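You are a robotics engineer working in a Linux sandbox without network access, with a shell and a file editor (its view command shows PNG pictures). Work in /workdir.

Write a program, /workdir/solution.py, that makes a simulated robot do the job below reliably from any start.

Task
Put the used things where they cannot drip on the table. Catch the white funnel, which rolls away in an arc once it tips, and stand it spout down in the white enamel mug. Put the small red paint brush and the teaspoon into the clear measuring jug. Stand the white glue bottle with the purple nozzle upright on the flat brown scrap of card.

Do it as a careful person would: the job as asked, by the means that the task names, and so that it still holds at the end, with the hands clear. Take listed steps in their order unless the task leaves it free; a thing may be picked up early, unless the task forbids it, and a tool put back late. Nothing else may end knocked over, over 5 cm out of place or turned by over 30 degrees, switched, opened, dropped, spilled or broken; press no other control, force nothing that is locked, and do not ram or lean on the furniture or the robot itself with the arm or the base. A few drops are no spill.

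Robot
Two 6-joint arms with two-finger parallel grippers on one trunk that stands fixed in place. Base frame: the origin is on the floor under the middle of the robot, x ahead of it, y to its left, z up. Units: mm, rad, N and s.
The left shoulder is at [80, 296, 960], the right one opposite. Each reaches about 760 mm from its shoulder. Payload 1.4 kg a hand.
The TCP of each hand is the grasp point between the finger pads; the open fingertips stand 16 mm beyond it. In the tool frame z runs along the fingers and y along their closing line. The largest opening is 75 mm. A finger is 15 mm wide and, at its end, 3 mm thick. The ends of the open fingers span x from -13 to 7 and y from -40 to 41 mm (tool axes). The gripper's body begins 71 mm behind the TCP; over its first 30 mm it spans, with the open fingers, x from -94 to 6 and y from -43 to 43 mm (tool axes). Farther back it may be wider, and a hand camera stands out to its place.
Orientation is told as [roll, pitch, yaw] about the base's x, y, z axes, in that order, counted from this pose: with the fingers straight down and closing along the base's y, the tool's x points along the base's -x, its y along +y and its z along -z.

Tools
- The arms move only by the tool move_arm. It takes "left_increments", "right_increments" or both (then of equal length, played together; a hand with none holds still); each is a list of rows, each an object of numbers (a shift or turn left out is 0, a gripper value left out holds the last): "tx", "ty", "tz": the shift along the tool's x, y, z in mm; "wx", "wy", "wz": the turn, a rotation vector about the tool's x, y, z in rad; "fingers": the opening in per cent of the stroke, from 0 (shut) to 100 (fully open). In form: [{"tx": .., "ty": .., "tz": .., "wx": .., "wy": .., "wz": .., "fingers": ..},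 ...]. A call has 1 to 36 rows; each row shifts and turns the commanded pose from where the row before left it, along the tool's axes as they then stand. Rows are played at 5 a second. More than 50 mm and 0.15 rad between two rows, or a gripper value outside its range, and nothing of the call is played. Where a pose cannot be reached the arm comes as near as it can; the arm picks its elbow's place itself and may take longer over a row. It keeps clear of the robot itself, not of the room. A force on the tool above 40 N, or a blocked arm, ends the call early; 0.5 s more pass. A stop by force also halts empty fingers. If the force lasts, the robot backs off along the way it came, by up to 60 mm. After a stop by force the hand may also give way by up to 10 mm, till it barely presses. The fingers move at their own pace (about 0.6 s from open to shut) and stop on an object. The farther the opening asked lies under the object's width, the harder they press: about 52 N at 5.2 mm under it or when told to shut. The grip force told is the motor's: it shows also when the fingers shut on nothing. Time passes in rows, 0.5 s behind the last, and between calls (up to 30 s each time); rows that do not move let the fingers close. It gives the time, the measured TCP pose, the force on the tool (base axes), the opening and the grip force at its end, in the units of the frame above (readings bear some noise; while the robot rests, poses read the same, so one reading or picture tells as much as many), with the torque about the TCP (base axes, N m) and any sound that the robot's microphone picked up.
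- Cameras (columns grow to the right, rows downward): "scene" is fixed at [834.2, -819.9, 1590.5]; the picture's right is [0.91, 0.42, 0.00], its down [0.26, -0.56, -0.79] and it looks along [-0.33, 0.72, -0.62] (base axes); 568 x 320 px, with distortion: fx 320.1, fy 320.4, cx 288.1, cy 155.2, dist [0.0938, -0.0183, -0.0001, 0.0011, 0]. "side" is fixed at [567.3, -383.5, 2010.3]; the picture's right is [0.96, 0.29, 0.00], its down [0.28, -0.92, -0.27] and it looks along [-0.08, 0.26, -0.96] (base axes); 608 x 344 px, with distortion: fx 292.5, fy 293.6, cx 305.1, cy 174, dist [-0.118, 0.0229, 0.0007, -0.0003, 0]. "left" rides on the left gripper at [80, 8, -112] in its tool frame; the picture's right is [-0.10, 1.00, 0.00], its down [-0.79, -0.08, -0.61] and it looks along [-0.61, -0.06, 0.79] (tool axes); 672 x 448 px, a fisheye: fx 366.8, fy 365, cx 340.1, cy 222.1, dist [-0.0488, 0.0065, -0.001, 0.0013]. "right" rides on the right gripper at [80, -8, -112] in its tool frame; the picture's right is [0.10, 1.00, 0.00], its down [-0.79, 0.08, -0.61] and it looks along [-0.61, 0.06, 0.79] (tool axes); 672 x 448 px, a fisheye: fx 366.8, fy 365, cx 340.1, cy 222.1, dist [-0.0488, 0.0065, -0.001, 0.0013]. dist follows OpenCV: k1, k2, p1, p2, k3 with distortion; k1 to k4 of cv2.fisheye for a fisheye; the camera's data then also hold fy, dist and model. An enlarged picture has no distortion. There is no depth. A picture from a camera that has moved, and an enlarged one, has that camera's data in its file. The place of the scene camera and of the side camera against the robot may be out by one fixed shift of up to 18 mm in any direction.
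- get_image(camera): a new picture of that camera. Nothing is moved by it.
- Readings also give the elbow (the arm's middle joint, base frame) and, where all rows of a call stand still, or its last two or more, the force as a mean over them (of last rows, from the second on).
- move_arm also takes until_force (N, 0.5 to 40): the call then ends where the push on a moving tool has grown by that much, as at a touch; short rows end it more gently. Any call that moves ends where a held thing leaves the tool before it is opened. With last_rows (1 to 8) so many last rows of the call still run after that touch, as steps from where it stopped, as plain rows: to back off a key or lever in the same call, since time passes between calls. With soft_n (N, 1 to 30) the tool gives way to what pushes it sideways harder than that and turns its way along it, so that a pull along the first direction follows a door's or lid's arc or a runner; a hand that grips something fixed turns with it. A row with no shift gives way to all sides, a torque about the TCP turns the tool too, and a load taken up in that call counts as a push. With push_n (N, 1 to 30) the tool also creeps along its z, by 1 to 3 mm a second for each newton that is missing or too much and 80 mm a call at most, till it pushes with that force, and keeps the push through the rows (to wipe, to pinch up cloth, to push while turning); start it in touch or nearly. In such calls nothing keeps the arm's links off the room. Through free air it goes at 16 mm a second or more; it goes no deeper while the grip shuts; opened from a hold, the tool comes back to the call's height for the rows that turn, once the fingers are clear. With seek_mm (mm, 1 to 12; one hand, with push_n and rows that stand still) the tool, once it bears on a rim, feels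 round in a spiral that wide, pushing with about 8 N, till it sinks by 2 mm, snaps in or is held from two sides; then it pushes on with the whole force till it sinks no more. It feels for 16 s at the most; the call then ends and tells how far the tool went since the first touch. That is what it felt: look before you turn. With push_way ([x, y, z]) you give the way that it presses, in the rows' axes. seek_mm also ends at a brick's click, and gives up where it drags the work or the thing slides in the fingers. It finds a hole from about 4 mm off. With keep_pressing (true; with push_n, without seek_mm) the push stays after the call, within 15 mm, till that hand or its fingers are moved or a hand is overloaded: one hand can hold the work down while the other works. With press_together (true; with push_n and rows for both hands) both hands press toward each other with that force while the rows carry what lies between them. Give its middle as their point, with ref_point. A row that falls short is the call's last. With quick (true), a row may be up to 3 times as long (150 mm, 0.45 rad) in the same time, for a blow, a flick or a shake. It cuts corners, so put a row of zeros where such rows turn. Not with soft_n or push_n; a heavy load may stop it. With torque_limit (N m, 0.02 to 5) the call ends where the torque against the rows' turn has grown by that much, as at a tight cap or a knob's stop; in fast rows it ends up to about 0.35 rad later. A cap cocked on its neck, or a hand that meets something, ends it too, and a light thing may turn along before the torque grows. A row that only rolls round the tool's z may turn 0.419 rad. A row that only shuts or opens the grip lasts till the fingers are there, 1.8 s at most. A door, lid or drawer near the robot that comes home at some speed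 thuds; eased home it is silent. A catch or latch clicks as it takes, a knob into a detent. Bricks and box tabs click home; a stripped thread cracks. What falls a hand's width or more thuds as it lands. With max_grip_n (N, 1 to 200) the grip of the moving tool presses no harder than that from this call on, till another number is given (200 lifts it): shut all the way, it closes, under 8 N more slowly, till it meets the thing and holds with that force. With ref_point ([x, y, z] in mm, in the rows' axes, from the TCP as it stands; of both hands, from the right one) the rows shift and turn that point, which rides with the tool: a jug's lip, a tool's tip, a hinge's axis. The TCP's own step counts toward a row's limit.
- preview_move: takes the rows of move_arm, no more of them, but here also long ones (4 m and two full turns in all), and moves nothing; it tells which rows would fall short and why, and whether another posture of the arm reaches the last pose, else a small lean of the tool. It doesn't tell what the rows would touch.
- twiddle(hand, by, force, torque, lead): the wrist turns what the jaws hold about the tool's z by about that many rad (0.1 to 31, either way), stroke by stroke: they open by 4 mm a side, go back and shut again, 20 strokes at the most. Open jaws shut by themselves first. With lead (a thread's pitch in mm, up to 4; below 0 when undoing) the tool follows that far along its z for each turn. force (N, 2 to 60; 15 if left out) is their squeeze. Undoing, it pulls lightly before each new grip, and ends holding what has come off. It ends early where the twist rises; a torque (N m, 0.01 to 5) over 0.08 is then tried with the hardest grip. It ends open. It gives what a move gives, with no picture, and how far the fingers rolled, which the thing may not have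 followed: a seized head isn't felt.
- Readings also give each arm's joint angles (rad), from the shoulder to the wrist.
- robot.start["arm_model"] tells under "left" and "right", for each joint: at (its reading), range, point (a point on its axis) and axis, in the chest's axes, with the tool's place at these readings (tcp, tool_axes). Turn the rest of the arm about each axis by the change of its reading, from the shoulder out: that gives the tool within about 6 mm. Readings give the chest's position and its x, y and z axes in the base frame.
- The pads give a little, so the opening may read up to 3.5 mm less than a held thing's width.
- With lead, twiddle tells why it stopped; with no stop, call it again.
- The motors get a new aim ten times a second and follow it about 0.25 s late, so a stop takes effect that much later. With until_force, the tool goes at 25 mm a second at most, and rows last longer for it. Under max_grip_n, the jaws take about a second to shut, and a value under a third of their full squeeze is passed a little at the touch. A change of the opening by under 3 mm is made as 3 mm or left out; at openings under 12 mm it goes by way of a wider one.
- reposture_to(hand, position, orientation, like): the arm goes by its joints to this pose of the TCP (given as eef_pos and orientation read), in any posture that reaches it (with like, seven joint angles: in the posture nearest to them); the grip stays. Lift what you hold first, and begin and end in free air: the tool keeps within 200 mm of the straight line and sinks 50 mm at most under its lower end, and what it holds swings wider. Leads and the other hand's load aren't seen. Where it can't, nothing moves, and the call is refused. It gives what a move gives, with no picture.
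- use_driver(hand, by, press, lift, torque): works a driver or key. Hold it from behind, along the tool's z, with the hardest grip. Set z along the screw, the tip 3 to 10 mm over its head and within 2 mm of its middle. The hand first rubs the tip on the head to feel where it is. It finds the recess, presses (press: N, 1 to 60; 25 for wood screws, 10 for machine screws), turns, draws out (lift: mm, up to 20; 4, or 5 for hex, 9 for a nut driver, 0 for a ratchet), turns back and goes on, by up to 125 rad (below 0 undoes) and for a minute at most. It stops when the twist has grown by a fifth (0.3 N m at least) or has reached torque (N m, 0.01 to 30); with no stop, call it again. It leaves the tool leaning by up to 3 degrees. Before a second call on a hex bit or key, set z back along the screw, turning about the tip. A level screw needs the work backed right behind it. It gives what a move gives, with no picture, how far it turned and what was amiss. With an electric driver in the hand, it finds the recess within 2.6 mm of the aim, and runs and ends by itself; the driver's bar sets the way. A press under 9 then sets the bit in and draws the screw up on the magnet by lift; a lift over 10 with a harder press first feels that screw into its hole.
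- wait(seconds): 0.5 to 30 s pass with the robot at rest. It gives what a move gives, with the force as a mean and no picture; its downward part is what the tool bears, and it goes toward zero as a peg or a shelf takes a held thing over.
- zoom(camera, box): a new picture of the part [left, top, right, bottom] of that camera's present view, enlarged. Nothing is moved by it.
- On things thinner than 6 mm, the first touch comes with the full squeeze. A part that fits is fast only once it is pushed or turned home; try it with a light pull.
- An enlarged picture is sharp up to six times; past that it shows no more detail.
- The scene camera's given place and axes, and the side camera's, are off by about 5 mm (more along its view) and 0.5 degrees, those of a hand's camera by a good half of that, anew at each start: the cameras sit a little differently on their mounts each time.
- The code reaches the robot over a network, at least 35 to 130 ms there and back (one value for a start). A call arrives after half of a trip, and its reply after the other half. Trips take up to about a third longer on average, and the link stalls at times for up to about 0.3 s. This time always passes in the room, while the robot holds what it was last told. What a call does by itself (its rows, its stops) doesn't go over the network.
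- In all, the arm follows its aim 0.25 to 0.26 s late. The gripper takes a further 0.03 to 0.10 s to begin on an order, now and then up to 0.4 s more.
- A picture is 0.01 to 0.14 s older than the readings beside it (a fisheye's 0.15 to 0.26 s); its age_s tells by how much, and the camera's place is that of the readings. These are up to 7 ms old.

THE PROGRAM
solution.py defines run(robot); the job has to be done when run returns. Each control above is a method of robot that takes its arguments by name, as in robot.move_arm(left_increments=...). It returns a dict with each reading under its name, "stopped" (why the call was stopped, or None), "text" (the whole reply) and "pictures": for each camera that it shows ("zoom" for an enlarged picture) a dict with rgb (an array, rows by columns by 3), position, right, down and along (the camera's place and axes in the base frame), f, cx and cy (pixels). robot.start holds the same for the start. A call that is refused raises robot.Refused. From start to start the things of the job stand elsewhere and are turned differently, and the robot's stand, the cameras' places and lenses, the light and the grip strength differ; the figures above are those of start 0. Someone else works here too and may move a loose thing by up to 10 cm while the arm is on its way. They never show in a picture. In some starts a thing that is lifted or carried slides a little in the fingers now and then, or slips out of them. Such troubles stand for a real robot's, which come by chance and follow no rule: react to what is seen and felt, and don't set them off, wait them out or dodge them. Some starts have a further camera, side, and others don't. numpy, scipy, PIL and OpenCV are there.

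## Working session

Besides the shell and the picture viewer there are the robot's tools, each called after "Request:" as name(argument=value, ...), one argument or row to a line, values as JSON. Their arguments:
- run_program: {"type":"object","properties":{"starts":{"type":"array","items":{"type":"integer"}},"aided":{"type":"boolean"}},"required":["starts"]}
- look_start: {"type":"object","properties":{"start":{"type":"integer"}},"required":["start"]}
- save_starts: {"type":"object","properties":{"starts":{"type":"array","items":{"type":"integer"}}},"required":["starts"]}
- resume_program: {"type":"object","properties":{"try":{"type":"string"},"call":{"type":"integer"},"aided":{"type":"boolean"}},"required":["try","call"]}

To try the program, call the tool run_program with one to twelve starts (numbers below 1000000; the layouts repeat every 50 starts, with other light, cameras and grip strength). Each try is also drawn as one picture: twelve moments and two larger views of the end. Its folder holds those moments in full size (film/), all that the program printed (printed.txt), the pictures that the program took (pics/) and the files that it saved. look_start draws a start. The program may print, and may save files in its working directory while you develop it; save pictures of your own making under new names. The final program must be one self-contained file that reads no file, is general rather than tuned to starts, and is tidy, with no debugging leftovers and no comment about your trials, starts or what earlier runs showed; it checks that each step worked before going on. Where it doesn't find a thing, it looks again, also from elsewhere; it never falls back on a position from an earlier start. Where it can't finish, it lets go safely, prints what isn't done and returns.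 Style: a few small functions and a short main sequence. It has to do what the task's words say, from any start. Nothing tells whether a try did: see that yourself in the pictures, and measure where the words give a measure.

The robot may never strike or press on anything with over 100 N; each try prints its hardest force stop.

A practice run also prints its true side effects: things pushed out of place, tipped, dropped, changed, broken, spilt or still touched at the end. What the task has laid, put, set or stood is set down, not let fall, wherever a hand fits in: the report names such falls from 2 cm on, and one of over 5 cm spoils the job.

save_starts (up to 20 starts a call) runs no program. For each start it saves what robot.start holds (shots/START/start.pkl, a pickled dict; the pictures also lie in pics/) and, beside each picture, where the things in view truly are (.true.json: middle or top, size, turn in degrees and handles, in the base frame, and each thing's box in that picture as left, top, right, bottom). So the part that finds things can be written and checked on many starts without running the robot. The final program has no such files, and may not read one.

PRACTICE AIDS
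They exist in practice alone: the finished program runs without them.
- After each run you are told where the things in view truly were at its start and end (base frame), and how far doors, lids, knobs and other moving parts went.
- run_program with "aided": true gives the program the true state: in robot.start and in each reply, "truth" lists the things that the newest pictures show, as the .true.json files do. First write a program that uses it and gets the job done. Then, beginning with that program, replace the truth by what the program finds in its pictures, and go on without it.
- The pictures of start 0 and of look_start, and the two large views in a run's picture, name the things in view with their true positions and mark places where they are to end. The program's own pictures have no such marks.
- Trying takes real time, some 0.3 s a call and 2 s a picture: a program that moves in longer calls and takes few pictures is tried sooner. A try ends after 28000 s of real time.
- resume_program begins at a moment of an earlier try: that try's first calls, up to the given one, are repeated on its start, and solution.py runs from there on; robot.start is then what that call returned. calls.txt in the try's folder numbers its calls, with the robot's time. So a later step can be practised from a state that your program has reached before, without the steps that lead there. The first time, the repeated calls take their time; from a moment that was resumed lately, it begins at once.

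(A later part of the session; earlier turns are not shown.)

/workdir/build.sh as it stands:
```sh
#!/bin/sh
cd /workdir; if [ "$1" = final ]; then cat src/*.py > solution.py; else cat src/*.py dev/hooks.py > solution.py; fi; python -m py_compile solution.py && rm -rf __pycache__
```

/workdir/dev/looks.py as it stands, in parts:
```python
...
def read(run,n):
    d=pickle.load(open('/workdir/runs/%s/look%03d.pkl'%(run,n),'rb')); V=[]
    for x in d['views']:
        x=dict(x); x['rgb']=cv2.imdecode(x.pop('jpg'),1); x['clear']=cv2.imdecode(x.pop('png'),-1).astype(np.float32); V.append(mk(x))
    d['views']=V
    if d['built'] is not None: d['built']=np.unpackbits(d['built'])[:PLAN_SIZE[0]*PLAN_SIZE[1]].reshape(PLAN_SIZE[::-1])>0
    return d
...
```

Request:
run_program(
  starts=[428,417,431,404,410,442],
  aided=true,
)

```text
start 428: the program ran to its end; ended at 205 s after 151 calls; force stops 0; side effects: none; picture: runs/045_start428/film.png
truly, at the start (base frame, mm): funnel middle [580.0, -10.0, 942.0], turned 90.0 degrees; enamel mug middle [601.0, 147.0, 920.0], turned -63.0 degrees; paint brush middle [401.0, -505.0, 887.0], turned -90.0 degrees; measuring jug middle [652.0, -448.0, 952.0], turned -33.0 degrees; teaspoon middle [503.0, -139.0, 887.0], turned -154.0 degrees; glue bottle middle [430.0, 256.0, 967.0], turned -100.0 degrees; scrap card middle [729.0, 40.0, 881.0], turned -90.0 degrees; sanding block middle [480.0, -700.0, 895.0], turned -90.0 degrees
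truly, at the end (base frame, mm): funnel middle [580.0, -10.0, 942.0], turned 90.0 degrees; enamel mug middle [601.0, 147.0, 920.0], turned -63.0 degrees; paint brush middle [401.0, -505.0, 887.0], turned -90.0 degrees; measuring jug middle [652.0, -448.0, 952.0], turned -33.0 degrees; teaspoon middle [503.0, -139.0, 887.0], turned -154.0 degrees; glue bottle middle [731.0, 40.0, 970.0], turned -133.0 degrees; scrap card middle [729.0, 40.0, 881.0], turned -90.0 degrees
truly, parts that move: cooler latch turns from 0 (shut) to 90 (open) degrees: -0 at the start, -0 to -0 on the way, -0 at the end; tool case clasp turns from 0 (shut) to 75 (open) degrees: 0 at the start, 0 to 0 on the way, 0 at the end; tool case lid turns from 0 (shut) to 105 (open) degrees: -0 at the start, -0 to -0 on the way, -0 at the end; plain end carrying handle turns from 0 (shut) to 168 (open) degrees: -0 at the start, -0 to -0 on the way, -0 at the end; cooler lid turns from 0 (shut) to 100 (open) degrees: -0 at the start, -0 to -0 on the way, -0 at the end; drain end carrying handle turns from 0 (shut) to 168 (open) degrees: -0 at the start, -0 to -0 on the way, -0 at the end

start 417: the program ran to its end; ended at 179 s after 137 calls; force stops 0; side effects: none; picture: runs/045_start417/film.png
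truly, at the start (base frame, mm): funnel middle [555.0, -49.0, 942.0], turned 91.0 degrees; enamel mug middle [600.0, 209.0, 920.0], turned 1.0 degrees; paint brush middle [445.0, -242.0, 887.0], turned 147.0 degrees; measuring jug middle [709.0, -276.0, 952.0], turned -93.0 degrees; teaspoon middle [414.0, -58.0, 887.0], turned 76.0 degrees; glue bottle middle [430.0, 332.0, 967.0], turned -62.0 degrees; scrap card middle [729.0, 90.0, 881.0], turned -90.0 degrees; sanding block middle [480.0, -650.0, 895.0], turned -90.0 degrees
truly, at the end (base frame, mm): funnel middle [555.0, -49.0, 942.0], turned 91.0 degrees; enamel mug middle [600.0, 209.0, 920.0], turned 1.0 degrees; paint brush middle [445.0, -242.0, 887.0], turned 147.0 degrees; measuring jug middle [709.0, -276.0, 952.0], turned -93.0 degrees; teaspoon middle [414.0, -58.0, 887.0], turned 76.0 degrees; glue bottle middle [727.0, 88.0, 970.0], turned -56.0 degrees; scrap card middle [729.0, 90.0, 881.0], turned -90.0 degrees
truly, parts that move: cooler latch turns from 0 (shut) to 90 (open) degrees: -0 at the start, -0 to -0 on the way, -0 at the end; plain end carrying handle turns from 0 (shut) to 168 (open) degrees: -0 at the start, -0 to -0 on the way, -0 at the end; tool case lid turns from 0 (shut) to 105 (open) degrees: -0 at the start, -0 to -0 on the way, -0 at the end; tool case clasp turns from 0 (shut) to 75 (open) degrees: 0 at the start, 0 to 0 on the way, 0 at the end; cooler lid turns from 0 (shut) to 100 (open) degrees: -0 at the start, -0 to -0 on the way, -0 at the end; drain end carrying handle turns from 0 (shut) to 168 (open) degrees: -0 at the start, -0 to -0 on the way, -0 at the end

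start 431: the program ran to its end; ended at 190 s after 142 calls; force stops 0; side effects: none; picture: runs/045_start431/film.png
truly, at the start (base frame, mm): funnel middle [546.0, 56.0, 942.0], turned 145.0 degrees; enamel mug middle [606.0, 273.0, 920.0], turned 173.0 degrees; paint brush middle [451.0, -465.0, 887.0], turned 56.0 degrees; measuring jug middle [688.0, -428.0, 952.0], turned -103.0 degrees; teaspoon middle [498.0, -204.0, 887.0], turned -71.0 degrees; glue bottle middle [415.0, 304.0, 967.0], turned 108.0 degrees; scrap card middle [729.0, 40.0, 881.0], turned -90.0 degrees; sanding block middle [480.0, -700.0, 895.0], turned -90.0 degrees
truly, at the end (base frame, mm): funnel middle [546.0, 56.0, 942.0], turned 145.0 degrees; enamel mug middle [606.0, 273.0, 920.0], turned 173.0 degrees; paint brush middle [451.0, -465.0, 887.0], turned 56.0 degrees; measuring jug middle [688.0, -428.0, 952.0], turned -103.0 degrees; teaspoon middle [498.0, -204.0, 887.0], turned -71.0 degrees; glue bottle middle [730.0, 43.0, 970.0], turned 94.0 degrees; scrap card middle [729.0, 40.0, 881.0], turned -90.0 degrees
truly, parts that move: cooler latch turns from 0 (shut) to 90 (open) degrees: -0 at the start, -0 to -0 on the way, -0 at the end; tool case clasp turns from 0 (shut) to 75 (open) degrees: 0 at the start, 0 to 0 on the way, 0 at the end; tool case lid turns from 0 (shut) to 105 (open) degrees: -0 at the start, -0 to -0 on the way, -0 at the end; plain end carrying handle turns from 0 (shut) to 168 (open) degrees: -0 at the start, -0 to -0 on the way, -0 at the end; cooler lid turns from 0 (shut) to 100 (open) degrees: -0 at the start, -0 to -0 on the way, -0 at the end; drain end carrying handle turns from 0 (shut) to 168 (open) degrees: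 -0 at the start, -0 to -0 on the way, -0 at the end

start 404: the program ran to its end; ended at 186 s after 144 calls; force stops 0; side effects: none; picture: runs/045_start404/film.png
truly, at the start (base frame, mm): funnel middle [591.0, -31.0, 942.0], turned 19.0 degrees; enamel mug middle [629.0, 325.0, 920.0], turned 43.0 degrees; paint brush middle [480.0, -440.0, 887.0], turned -78.0 degrees; measuring jug middle [640.0, -401.0, 952.0], turned 45.0 degrees; teaspoon middle [429.0, -305.0, 887.0], turned -2.0 degrees; glue bottle middle [472.0, 314.0, 967.0], turned 179.0 degrees; scrap card middle [729.0, 40.0, 881.0], turned -90.0 degrees; sanding block middle [480.0, -700.0, 895.0], turned -90.0 degrees
truly, at the end (base frame, mm): funnel middle [591.0, -31.0, 942.0], turned 19.0 degrees; enamel mug middle [629.0, 325.0, 920.0], turned 43.0 degrees; paint brush middle [480.0, -440.0, 887.0], turned -78.0 degrees; measuring jug middle [640.0, -401.0, 952.0], turned 45.0 degrees; teaspoon middle [429.0, -305.0, 887.0], turned -2.0 degrees; glue bottle middle [720.0, 42.0, 970.0], turned 157.0 degrees; scrap card middle [729.0, 40.0, 881.0], turned -90.0 degrees
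truly, parts that move: cooler latch turns from 0 (shut) to 90 (open) degrees: -0 at the start, -0 to -0 on the way, -0 at the end; tool case clasp turns from 0 (shut) to 75 (open) degrees: 0 at the start, 0 to 0 on the way, 0 at the end; tool case lid turns from 0 (shut) to 105 (open) degrees: -0 at the start, -0 to -0 on the way, -0 at the end; plain end carrying handle turns from 0 (shut) to 168 (open) degrees: -0 at the start, -0 to -0 on the way, -0 at the end; cooler lid turns from 0 (shut) to 100 (open) degrees: -0 at the start, -0 to -0 on the way, -0 at the end; drain end carrying handle turns from 0 (shut) to 168 (open) degrees: -0 at the start, -0 to -0 on the way, -0 at the end

start 410: the program ran to its end; ended at 190 s after 137 calls; force stops 0; side effects: none; picture: runs/045_start410/film.png
truly, at the start (base frame, mm): funnel middle [486.0, 3.0, 942.0], turned 49.0 degrees; enamel mug middle [613.0, 222.0, 920.0], turned 18.0 degrees; paint brush middle [454.0, -468.0, 887.0], turned -108.0 degrees; measuring jug middle [694.0, -340.0, 952.0], turned -176.0 degrees; teaspoon middle [479.0, -172.0, 887.0], turned -171.0 degrees; glue bottle middle [475.0, 204.0, 967.0], turned 129.0 degrees; scrap card middle [729.0, 40.0, 881.0], turned -90.0 degrees; sanding block middle [480.0, -700.0, 895.0], turned -90.0 degrees
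truly, at the end (base frame, mm): funnel middle [486.0, 3.0, 942.0], turned 49.0 degrees; enamel mug middle [613.0, 222.0, 920.0], turned 18.0 degrees; paint brush middle [454.0, -468.0, 887.0], turned -108.0 degrees; measuring jug middle [694.0, -340.0, 952.0], turned -176.0 degrees; teaspoon middle [479.0, -172.0, 887.0], turned -171.0 degrees; glue bottle middle [729.0, 46.0, 970.0], turned 156.0 degrees; scrap card middle [729.0, 40.0, 881.0], turned -90.0 degrees
truly, parts that move: cooler latch turns from 0 (shut) to 90 (open) degrees: -0 at the start, -0 to -0 on the way, -0 at the end; tool case clasp turns from 0 (shut) to 75 (open) degrees: 0 at the start, 0 to 0 on the way, 0 at the end; tool case lid turns from 0 (shut) to 105 (open) degrees: -0 at the start, -0 to -0 on the way, -0 at the end; plain end carrying handle turns from 0 (shut) to 168 (open) degrees: -0 at the start, -0 to -0 on the way, -0 at the end; cooler lid turns from 0 (shut) to 100 (open) degrees: -0 at the start, -0 to -0 on the way, -0 at the end; drain end carrying handle turns from 0 (shut) to 168 (open) degrees: -0 at the start, -0 to -0 on the way, -0 at the end

start 442: the program ran to its end; ended at 186 s after 141 calls; force stops 0; side effects: none; picture: runs/045_start442/film.png
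truly, at the start (base frame, mm): funnel middle [574.0, 51.0, 942.0], turned -12.0 degrees; enamel mug middle [574.0, 206.0, 920.0], turned 74.0 degrees; paint brush middle [440.0, -459.0, 887.0], turned -38.0 degrees; measuring jug middle [715.0, -397.0, 952.0], turned -127.0 degrees; teaspoon middle [511.0, -176.0, 887.0], turned -30.0 degrees; glue bottle middle [411.0, 308.0, 967.0], turned 136.0 degrees; scrap card middle [729.0, 40.0, 881.0], turned -90.0 degrees; sanding block middle [480.0, -700.0, 895.0], turned -90.0 degrees
truly, at the end (base frame, mm): funnel middle [574.0, 51.0, 942.0], turned -12.0 degrees; enamel mug middle [574.0, 206.0, 920.0], turned 74.0 degrees; paint brush middle [440.0, -459.0, 887.0], turned -38.0 degrees; measuring jug middle [715.0, -397.0, 952.0], turned -127.0 degrees; teaspoon middle [511.0, -176.0, 887.0], turned -30.0 degrees; glue bottle middle [733.0, 45.0, 970.0], turned 82.0 degrees; scrap card middle [729.0, 40.0, 881.0], turned -90.0 degrees
truly, parts that move: cooler latch turns from 0 (shut) to 90 (open) degrees: -0 at the start, -0 to -0 on the way, -0 at the end; tool case clasp turns from 0 (shut) to 75 (open) degrees: 0 at the start, 0 to 0 on the way, 0 at the end; plain end carrying handle turns from 0 (shut) to 168 (open) degrees: -0 at the start, -0 to -0 on the way, -0 at the end; tool case lid turns from 0 (shut) to 105 (open) degrees: -0 at the start, -0 to -0 on the way, -0 at the end; cooler lid turns from 0 (shut) to 100 (open) degrees: -0 at the start, -0 to -0 on the way, -0 at the end; drain end carrying handle turns from 0 (shut) to 168 (open) degrees: -0 at the start, -0 to -0 on the way, -0 at the end
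```

```bash
cd /workdir; for s in 428 417 431 404 410 442; do echo == $s; grep -E "TAKE|hold bottle|reach l|TROUBLE|SOUND|IN_PLACE" runs/045_start$s/log.txt | tail -n +5 | sed -E 's/ m [0-9. ]+change/ change/' | cut -c10-150; done; echo '{}' > dev/test.json
```

```text
== 428
     reach l [0.9 -0.3 1.8] gap 2.1 bias [-0.2 -1.0 -1.4 -2.7 0.6 -0.1]
    hold bottle w 28.80 change [1.3 1.3 1.1] [0.3 0.5 -0.4] err [-11.2 4.0 -1.3] true tilt 1 yaw -100.0 low 47 est tilt 1
     reach l [-0.7 0.6 -0.6] gap 1.4 bias [-0.3 -0.6 -1.2 -3.4 0.5 0.3]
    hold bottle w 28.80 change [0.4 0.2 0.4] [0.0 0.2 -0.0] err [-7.6 8.4 1.3] true tilt 3 yaw -132.0 low 53 est tilt 4
     reach l [0.2 0.5 -4.2] gap 4.2 bias [-0.1 -2.4 -0.3 -4.3 -0.2 0.2]
     reach l [1.0 1.7 -0.3] gap 2.0 bias [0.1 -0.4 -1.7 -3.0 -0.0 0.1]
    hold bottle w 28.80 change [-0.6 0.1 0.5] [-0.3 0.5 -0.1] err [-7.5 8.5 0.8] true tilt 0 yaw -133.0 low 22 est tilt 1
 IN_PLACE bottle True best 0.50 err [-6.2 8.8 -2.5] true tilt 0 yaw -133.0 low 3 est tilt 0
== 417
     reach l [1.5 -0.1 3.1] gap 3.4 bias [0.3 -0.8 -1.5 -3.6 -1.1 0.1]
    hold bottle w 28.80 change [0.5 1.4 0.7] [0.0 0.5 -0.5] err [-13.5 4.5 0.3] true tilt 2 yaw -62.0 low 45 est tilt 2
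     reach l [-1.0 -0.8 -0.7] gap 1.5 bias [-0.3 -0.6 -1.3 -3.1 0.3 0.5]
    hold bottle w 28.80 change [-0.2 0.5 -0.2] [0.0 0.1 0.1] err [-6.4 12.2 -1.1] true tilt 1 yaw -56.0 low 62 est tilt 2
     reach l [0.5 -0.4 -6.9] gap 6.9 bias [-0.2 -2.2 -0.2 -4.6 0.4 0.2]
     reach l [0.5 -0.5 3.9] gap 3.9 bias [-0.1 -0.4 -1.3 -3.3 0.1 -0.2]
    hold bottle w 28.80 change [0.6 0.2 0.3] [0.2 -0.2 0.4] err [-6.9 11.6 -0.1] true tilt 1 yaw -56.0 low 20 est tilt 1
 IN_PLACE bottle True best 0.53 err [-7.5 10.7 -2.5] true tilt 0 yaw -56.0 low 3 est tilt 0
== 431
     reach l [1.3 -0.4 2.0] gap 2.4 bias [0.1 -0.9 -1.3 -3.9 -0.2 -0.0]
    hold bottle w 28.80 change [0.5 0.4 0.6] [-0.0 0.7 -0.2] err [-5.9 -4.7 0.8] true tilt 1 yaw 108.0 low 46 est tilt 2
     reach l [-0.4 0.1 -2.4] gap 2.4 bias [-0.3 -0.4 -1.5 -3.9 -0.0 -0.2]
    hold bottle w 28.80 change [0.3 0.1 0.3] [-0.2 0.1 -0.0] err [-5.1 -4.8 1.0] true tilt 2 yaw 94.0 low 59 est tilt 2
     reach l [-1.7 1.2 6.5] gap 6.8 bias [-0.2 -2.6 -0.4 -3.4 -0.0 0.1]
     reach l [0.8 0.4 6.5] gap 6.5 bias [-0.1 -0.5 -1.3 -4.3 0.1 0.1]
    hold bottle w 28.80 change [-0.1 -0.0 0.1] [-0.1 0.0 0.0] err [-6.2 -4.7 0.7] true tilt 1 yaw 94.0 low 15 est tilt 0
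 IN_PLACE bottle True best 0.57 err [-7.0 -4.0 -2.5] true tilt 0 yaw 94.0 low 3 est tilt 0
== 404
     reach l [1.2 0.2 3.7] gap 3.9 bias [-0.1 -1.3 -1.5 -3.1 0.2 0.1]
    hold bottle w 40.60 change [0.4 0.2 0.3] [0.0 0.1 0.2] err [2.2 -5.1 0.3] true tilt 1 yaw 179.0 low 44 est tilt 1
     reach l [-0.5 0.9 0.7] gap 1.2 bias [-0.2 -0.6 -1.5 -2.7 -0.2 -0.3]
    hold bottle w 40.60 change [0.6 0.6 0.5] [0.4 0.4 -0.2] err [-1.0 -4.8 1.6] true tilt 2 yaw 156.0 low 59 est tilt 2
     reach l [0.2 -0.2 -0.6] gap 0.9 bias [-0.3 -0.5 -1.5 -2.8 0.5 -0.5]
     reach l [1.4 -0.1 0.5] gap 1.5 bias [-0.2 -0.4 -1.2 -3.9 0.2 -0.2]
    hold bottle w 40.60 change [-0.0 -0.0 -0.0] [0.0 0.0 0.0] err [-1.4 -4.3 2.2] true tilt 0 yaw 157.0 low 21 est tilt 0
 IN_PLACE bottle True best 0.59 err [-1.4 -3.9 -2.5] true tilt 0 yaw 157.0 low 3 est tilt 0
== 410
     reach l [0.7 -0.5 2.9] gap 3.0 bias [-0.1 -1.3 -1.3 -2.7 -0.8 0.1]
    hold bottle w 40.70 change [0.3 0.4 0.1] [0.1 0.1 -0.5] err [-5.7 6.2 0.2] true tilt 2 yaw 130.0 low 45 est tilt 1
     reach l [0.4 0.3 -0.6] gap 0.8 bias [0.2 -0.3 -1.4 -3.6 0.2 0.2]
    hold bottle w 40.70 change [0.1 -0.1 -0.1] [0.1 0.2 -0.1] err [-4.0 11.0 1.1] true tilt 1 yaw 155.0 low 61 est tilt 2
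     reach l [-0.8 -0.2 -2.6] gap 2.7 bias [0.2 -0.3 -1.1 -3.5 0.1 0.2]
     reach l [0.0 -2.5 3.7] gap 4.5 bias [0.0 -0.4 -1.4 -3.6 -0.1 0.2]
    hold bottle w 40.70 change [-0.5 0.1 -0.1] [-0.0 0.2 0.0] err [-4.2 11.2 1.4] true tilt 1 yaw 156.0 low 18 est tilt 0
 IN_PLACE bottle True best 0.59 err [-4.1 13.3 -2.5] true tilt 0 yaw 156.0 low 3 est tilt 0
== 442
     reach l [0.4 -1.3 3.0] gap 3.3 bias [-0.4 -0.8 -1.6 -2.7 0.7 0.2]
    hold bottle w 29.10 change [1.2 -0.3 0.7] [0.0 0.3 -0.2] err [6.2 -4.4 -0.6] true tilt 1 yaw 137.0 low 45 est tilt 1
     reach l [0.1 0.8 -1.8] gap 2.0 bias [0.3 -0.3 -1.5 -3.5 -0.3 0.3]
    hold bottle w 28.80 change [-0.1 -0.2 1.2] [0.1 0.8 0.1] err [6.9 0.3 0.1] true tilt 1 yaw 81.0 low 62 est tilt 1
     reach l [-1.9 -0.5 -2.6] gap 3.2 bias [0.1 -0.7 -0.3 -4.2 0.2 0.0]
     reach l [0.6 -1.3 1.1] gap 1.8 bias [0.1 -0.4 -1.0 -3.8 0.0 -0.1]
    hold bottle w 28.80 change [-0.2 0.1 0.4] [-0.0 0.3 -0.1] err [6.8 -0.5 2.0] true tilt 1 yaw 82.0 low 21 est tilt 0
 IN_PLACE bottle True best 0.59 err [6.4 -0.1 -2.5] true tilt 0 yaw 82.0 low 3 est tilt 0
```

Request:
run_program(
  starts=[328,6117,388,319],
  aided=true,
)

```text
start 328: the program ran to its end; ended at 1047 s after 917 calls; force stops 0; side effects: none; picture: runs/046_start328/film.png
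truly, at the start (base frame, mm): funnel middle [580.0, -10.0, 942.0], turned 90.0 degrees; enamel mug middle [601.0, 147.0, 920.0], turned -63.0 degrees; paint brush middle [401.0, -505.0, 887.0], turned -90.0 degrees; measuring jug middle [652.0, -448.0, 952.0], turned -33.0 degrees; teaspoon middle [503.0, -139.0, 887.0], turned -154.0 degrees; glue bottle middle [430.0, 256.0, 967.0], turned -100.0 degrees; scrap card middle [729.0, 40.0, 881.0], turned -90.0 degrees; sanding block middle [480.0, -700.0, 895.0], turned -90.0 degrees
truly, at the end (base frame, mm): funnel middle [591.0, 154.0, 946.0], turned -77.0 degrees; enamel mug middle [601.0, 147.0, 920.0], turned -63.0 degrees; paint brush middle [672.0, -442.0, 969.0], turned 178.0 degrees; measuring jug middle [652.0, -448.0, 952.0], turned -33.0 degrees; teaspoon middle [639.0, -430.0, 936.0], turned -157.0 degrees; glue bottle middle [732.0, 41.0, 970.0], turned 28.0 degrees; scrap card middle [729.0, 40.0, 881.0], turned -90.0 degrees
truly, parts that move: cooler latch turns from 0 (shut) to 90 (open) degrees: -0 at the start, -0 to -0 on the way, -0 at the end; tool case clasp turns from 0 (shut) to 75 (open) degrees: 0 at the start, 0 to 0 on the way, 0 at the end; tool case lid turns from 0 (shut) to 105 (open) degrees: -0 at the start, -0 to -0 on the way, -0 at the end; plain end carrying handle turns from 0 (shut) to 168 (open) degrees: -0 at the start, -0 to -0 on the way, -0 at the end; cooler lid turns from 0 (shut) to 100 (open) degrees: -0 at the start, -0 to -0 on the way, -0 at the end; drain end carrying handle turns from 0 (shut) to 168 (open) degrees: -0 at the start, -0 to -0 on the way, -0 at the end
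g spoon - the right arm stopped: stopped in row 7 (right hand): the held thing left the tool; the commanded pose is now the measured one
g spoon - the spoon has moved
g spoon - the right arm stopped: stopped in row 12 (right hand): the held thing left the tool; the commanded pose is now the measured one
g spoon - the right arm stopped: stopped in row 7 (right hand): the held thing left the tool; the commanded pose is now the measured one

start 6117: the program ran to its end; ended at 570 s after 548 calls; force stops 0; side effects: none; picture: runs/046_start6117/film.png
truly, at the start (base frame, mm): funnel middle [555.0, -49.0, 942.0], turned 91.0 degrees; enamel mug middle [600.0, 209.0, 920.0], turned 1.0 degrees; paint brush middle [445.0, -242.0, 887.0], turned 147.0 degrees; measuring jug middle [709.0, -276.0, 952.0], turned -93.0 degrees; teaspoon middle [414.0, -58.0, 887.0], turned 76.0 degrees; glue bottle middle [430.0, 332.0, 967.0], turned -62.0 degrees; scrap card middle [729.0, 90.0, 881.0], turned -90.0 degrees; sanding block middle [480.0, -650.0, 895.0], turned -90.0 degrees
truly, at the end (base frame, mm): funnel middle [571.0, 210.0, 946.0], turned 144.0 degrees; enamel mug middle [600.0, 209.0, 920.0], turned 1.0 degrees; paint brush middle [740.0, -261.0, 968.0], turned -178.0 degrees; measuring jug middle [709.0, -276.0, 952.0], turned -93.0 degrees; teaspoon middle [712.0, -259.0, 946.0], turned 170.0 degrees; glue bottle middle [725.0, 89.0, 970.0], turned -89.0 degrees; scrap card middle [729.0, 90.0, 881.0], turned -90.0 degrees
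truly, parts that move: cooler latch turns from 0 (shut) to 90 (open) degrees: -0 at the start, -0 to -0 on the way, -0 at the end; tool case clasp turns from 0 (shut) to 75 (open) degrees: 0 at the start, 0 to 0 on the way, 0 at the end; plain end carrying handle turns from 0 (shut) to 168 (open) degrees: -0 at the start, -0 to -0 on the way, -0 at the end; tool case lid turns from 0 (shut) to 105 (open) degrees: -0 at the start, -0 to -0 on the way, -0 at the end; drain end carrying handle turns from 0 (shut) to 168 (open) degrees: -0 at the start, -0 to -0 on the way, -0 at the end; cooler lid turns from 0 (shut) to 100 (open) degrees: -0 at the start, -0 to -0 on the way, -0 at the end
g brush - the brush has moved
g brush - the fingers missed the brush

start 388: the program ran to its end; ended at 750 s after 627 calls; force stops 0; side effects: none; picture: runs/046_start388/film.png
truly, at the start (base frame, mm): funnel middle [576.0, 60.0, 942.0], turned -137.0 degrees; enamel mug middle [567.0, 325.0, 920.0], turned -2.0 degrees; paint brush middle [431.0, -246.0, 887.0], turned -66.0 degrees; measuring jug middle [705.0, -151.0, 952.0], turned 89.0 degrees; teaspoon middle [437.0, -72.0, 887.0], turned -73.0 degrees; glue bottle middle [451.0, 462.0, 967.0], turned -129.0 degrees; scrap card middle [729.0, 190.0, 881.0], turned -90.0 degrees; sanding block middle [480.0, -550.0, 895.0], turned -90.0 degrees
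truly, at the end (base frame, mm): funnel middle [548.0, 317.0, 946.0], turned -120.0 degrees; enamel mug middle [567.0, 325.0, 920.0], turned -3.0 degrees; paint brush middle [746.0, -173.0, 972.0], turned 179.0 degrees; measuring jug middle [705.0, -151.0, 952.0], turned 89.0 degrees; teaspoon middle [727.0, -158.0, 948.0], turned -152.0 degrees; glue bottle middle [731.0, 193.0, 970.0], turned 174.0 degrees; scrap card middle [729.0, 190.0, 881.0], turned -90.0 degrees; sanding block middle [480.0, -550.0, 895.0], turned -90.0 degrees
truly, parts that move: cooler latch turns from 0 (shut) to 90 (open) degrees: -0 at the start, -0 to -0 on the way, -0 at the end; tool case clasp turns from 0 (shut) to 75 (open) degrees: 0 at the start, 0 to 0 on the way, 0 at the end; drain end carrying handle turns from 0 (shut) to 168 (open) degrees: -0 at the start, -0 to -0 on the way, -0 at the end; cooler lid turns from 0 (shut) to 100 (open) degrees: -0 at the start, -0 to -0 on the way, -0 at the end
g brush - the right arm stopped: stopped in row 6 (right hand): the held thing left the tool; the commanded pose is now the measured one
g spoon - the right arm stopped: stopped in row 7 (right hand): the held thing left the tool; the commanded pose is now the measured one

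start 319: the program ran to its end; ended at 497 s after 443 calls; force stops 0; side effects: none; picture: runs/046_start319/film.png
truly, at the start (base frame, mm): funnel middle [520.0, 55.0, 942.0], turned 2.0 degrees; enamel mug middle [570.0, 210.0, 920.0], turned -32.0 degrees; paint brush middle [463.0, -411.0, 887.0], turned -89.0 degrees; measuring jug middle [698.0, -246.0, 952.0], turned 93.0 degrees; teaspoon middle [565.0, -150.0, 887.0], turned 68.0 degrees; glue bottle middle [473.0, 380.0, 967.0], turned 98.0 degrees; scrap card middle [729.0, 90.0, 881.0], turned -90.0 degrees; sanding block middle [480.0, -650.0, 895.0], turned -90.0 degrees
truly, at the end (base frame, mm): funnel middle [549.0, 209.0, 946.0], turned -127.0 degrees; enamel mug middle [570.0, 210.0, 920.0], turned -32.0 degrees; paint brush middle [733.0, -270.0, 970.0], turned 179.0 degrees; measuring jug middle [698.0, -246.0, 952.0], turned 94.0 degrees; teaspoon middle [717.0, -270.0, 951.0], turned -169.0 degrees; glue bottle middle [730.0, 93.0, 970.0], turned 85.0 degrees; scrap card middle [729.0, 90.0, 881.0], turned -90.0 degrees
truly, parts that move: cooler latch turns from 0 (shut) to 90 (open) degrees: -0 at the start, -0 to -0 on the way, -0 at the end; tool case clasp turns from 0 (shut) to 75 (open) degrees: 0 at the start, 0 to 0 on the way, 0 at the end; plain end carrying handle turns from 0 (shut) to 168 (open) degrees: -0 at the start, -0 to -0 on the way, -0 at the end; tool case lid turns from 0 (shut) to 105 (open) degrees: -0 at the start, -0 to -0 on the way, -0 at the end; drain end carrying handle turns from 0 (shut) to 168 (open) degrees: -0 at the start, -0 to -0 on the way, -0 at the end; cooler lid turns from 0 (shut) to 100 (open) degrees: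 -0 at the start, -0 to -0 on the way, -0 at the end
g spoon - the spoon has moved
```

```bash
cd /workdir; grep -E "TAKE|hold spoon|fingers r 0|TROUBLE|SOUND|IN_PLACE|plan spoon|locate spoon.*\[.*\[|SET_DOWN" runs/046_start328/log.txt | sed -n '/plan spoon/,$p' | sed -E 's/ m [0-9. ]+change/ change/' | cut -c1-170 | head -70
```

```text
 292  342  plan spoon left by_handle 50 -38.80 tool z [0.7 0.0 -0.7] [0.1 -0.7 -0.7] down [394 -21.1 888] [0.5 -0.9 0.0]
 292  346  plan spoon right by_handle 50 26.28 tool z [0.3 0.1 -0.9] [0.1 0.3 -0.9] down [476 -429 888] [0.1 1.0 0.0]
 292  346 TAKE ('right', 'by_handle', None)
 321  360     fingers r 0 6.70
 323  361 !! TROUBLE in heed : the right arm stopped: stopped in row 7 (right hand): the held thing left the tool; the commanded pose is now the measured one
 402  411    locate spoon 0.57 first 0.57 false 0.28 [478 -138 887] err [-4.1 5.9 -0.6] true tilt 5 yaw -154.0 low -1
 402  420  plan spoon left by_handle 50 -54.39 tool z [0.7 0.0 -0.7] [0.7 -0.3 -0.7] down [360 -80.2 888] [1.0 0.0 0.0]
 402  422  plan spoon right by_handle 50 26.08 tool z [0.3 0.2 -0.9] [0.2 -0.3 -0.9] down [394 -20.5 888] [0.5 -0.9 0.0]
 402  422 TAKE ('right', 'by_handle', None)
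 426  439 !! TROUBLE in take : the spoon has moved
 443  459  plan spoon right by_handle jug 0.13 tool z [0.2 0.1 -1.0] [0.3 -0.9 -0.2] down [630 -423 912] [0.1 -0.3 0.9]
 443  461  plan spoon right by_handle 50 26.77 tool z [0.1 0.0 -1.0] [0.0 0.1 -1.0] down [475 -429 888] [0.1 1.0 0.0]
 443  461 TAKE ('right', 'by_handle', None)
 466  477     fingers r 0 7.00
 472  484    hold spoon w 7.10 change [0.4 1.3 -0.9] [-0.1 0.4 0.3] err [-2.5 5.3 0.4] true tilt 9 yaw -154.0 low 51 est tilt 90
 472  484  plan spoon right by_handle jug -12.44 tool z [0.1 0.0 -1.0] [0.7 0.6 -0.4] down [629 -442 912] [0.4 0.3 0.9]
 472  485  plan spoon right by_handle 50 30.24 tool z [0.1 0.0 -1.0] [0.0 0.1 -1.0] down [479 -367 888] [-0.0 1.0 0.0]
 480  492    hold spoon w 7.10 change [-0.4 0.1 -1.1] [-0.0 0.5 -0.4] err [-0.1 3.7 0.5] true tilt 8 yaw -89.0 low 47 est tilt 91
 480  492 SET_DOWN ('right', 'by_handle', None)
 487  499    hold spoon w 7.00 change [-0.5 0.1 0.6] [0.0 -0.1 -0.4] err [-0.3 5.3 0.0] true tilt 8 yaw -90.0 low 15 est tilt 90
 503  519  plan spoon right by_handle jug 16.58 tool z [0.1 -0.2 -1.0] [0.9 -0.3 -0.4] down [627 -428 902] [0.2 -0.1 1.0]
 503  519 TAKE ('right', 'by_handle', 'jug')
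 527  537     fingers r 0 7.70
 532  544    hold spoon w 7.70 change [2.9 -0.3 1.0] [0.2 1.1 -1.8] err [0.4 3.8 1.1] true tilt 15 yaw -90.0 low 45 est tilt 91
 532  546  plan spoon right by_handle jug 28.86 tool z [0.0 -0.2 -1.0] [0.8 0.1 -0.5] down [613 -435 893] [0.4 0.1 0.9]
 538  550 !! TROUBLE in heed : the right arm stopped: stopped in row 12 (right hand): the held thing left the tool; the commanded pose is now the measured one
 615  622    locate spoon 0.65 first 0.65 false 0.41 [550 -381 887] err [-0.2 5.2 -0.6] true tilt 18 yaw -148.0 low -4
 615  626  plan spoon right by_handle 50 -4.68 tool z [0.6 0.2 -0.7] [-0.2 0.6 -0.7] down [466 -141 888] [-0.5 0.9 0.0]
 615  626 TAKE ('right', 'by_handle', None)
 647  649     fingers r 0 6.30
 652  655    hold spoon w 6.30 change [-1.0 0.6 -0.1] [0.3 0.2 0.2] err [0.6 5.5 0.7] true tilt 7 yaw -150.0 low 47 est tilt 91
 652  656  plan spoon right by_handle 50 31.75 tool z [0.6 0.2 -0.7] [-0.2 0.7 -0.7] down [479 -180 888] [-0.4 0.9 0.0]
 662  664    hold spoon w 6.30 change [-0.1 0.2 0.6] [0.3 0.1 0.2] err [-3.0 5.5 0.2] true tilt 8 yaw -66.0 low 47 est tilt 90
 662  664 SET_DOWN ('right', 'by_handle', None)
 667  669    hold spoon w 6.30 change [-0.3 0.1 -1.1] [-0.1 -0.2 -0.3] err [-2.6 3.1 1.4] true tilt 8 yaw -65.0 low 23 est tilt 90
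 684  691  plan spoon right by_handle jug 20.16 tool z [0.1 -0.1 -1.0] [0.9 0.0 -0.5] down [625 -430 899] [0.3 0.0 1.0]
 684  691 TAKE ('right', 'by_handle', 'jug')
 711  707     fingers r 0 7.90
 717  713    hold spoon w 7.90 change [1.4 -0.1 -1.0] [0.3 0.7 -1.3] err [-2.6 5.2 1.6] true tilt 2 yaw -64.0 low 52 est tilt 91
 717  714  plan spoon right by_handle jug 26.69 tool z [0.1 -0.1 -1.0] [0.8 0.1 -0.6] down [608 -432 898] [0.4 0.1 0.9]
 722  717 !! TROUBLE in heed : the right arm stopped: stopped in row 7 (right hand): the held thing left the tool; the commanded pose is now the measured one
 801  780    locate spoon 0.58 first 0.58 false 0.27 [451 -136 887] err [-2.5 4.8 -0.6] true tilt 5 yaw -76.0 low -1
 801  784  plan spoon right by_handle jug -0.66 tool z [0.0 0.0 -1.0] [0.9 -0.3 -0.2] down [633 -442 916] [0.2 -0.1 1.0]
 801  784 TAKE ('right', 'by_handle', 'jug')
 832  804     fingers r 0 8.00
 838  810    hold spoon w 8.00 change [0.6 0.3 -0.3] [-0.0 0.9 -0.6] err [-2.5 5.5 1.1] true tilt 1 yaw -76.0 low 50 est tilt 91
 838  812  plan spoon right by_handle jug 20.46 tool z [0.0 0.0 -1.0] [0.9 0.1 -0.4] down [614 -431 900] [0.4 0.1 0.9]
 850  823    hold spoon w 8.00 change [-2.2 0.7 0.9] [0.0 -0.2 0.7] err [2.2 9.3 4.9] true tilt 72 yaw -163.0 low 171 est tilt 19
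 850  823 SET_DOWN ('right', 'by_handle', 'jug')
 875  854 IN_PLACE spoon True best 0.42 err [23.3 13.9 11.9] true tilt 50 yaw -157.0 low -3 est tilt 14
 885  877 TAKE ('left', 'by_cap', None)
 940  915 SET_DOWN ('left', 'by_cap', None)
 962  941 TAKE ('left', 'by_cap', 'card')
1010  974 SET_DOWN ('left', 'by_cap', 'card')
1046  999 IN_PLACE bottle True best 0.53 err [-3.2 11.5 -2.5] true tilt 0 yaw 28.0 low 3 est tilt 0
```

```bash
cd /workdir && ./build.sh final && wc -l solution.py && awk 'length>125' solution.py | wc -l && python3 -m pyflakes solution.py 2>/dev/null; python3 -c "import ast;ast.parse(open('solution.py').read())"; grep -n "open(\|pickle\|print(" solution.py
```

```text
1509 solution.py
0
1497:        print(step.__name__, *arguments, "-", trouble)
1509:            print(f"Not done: the {name} is not in its place.")
```

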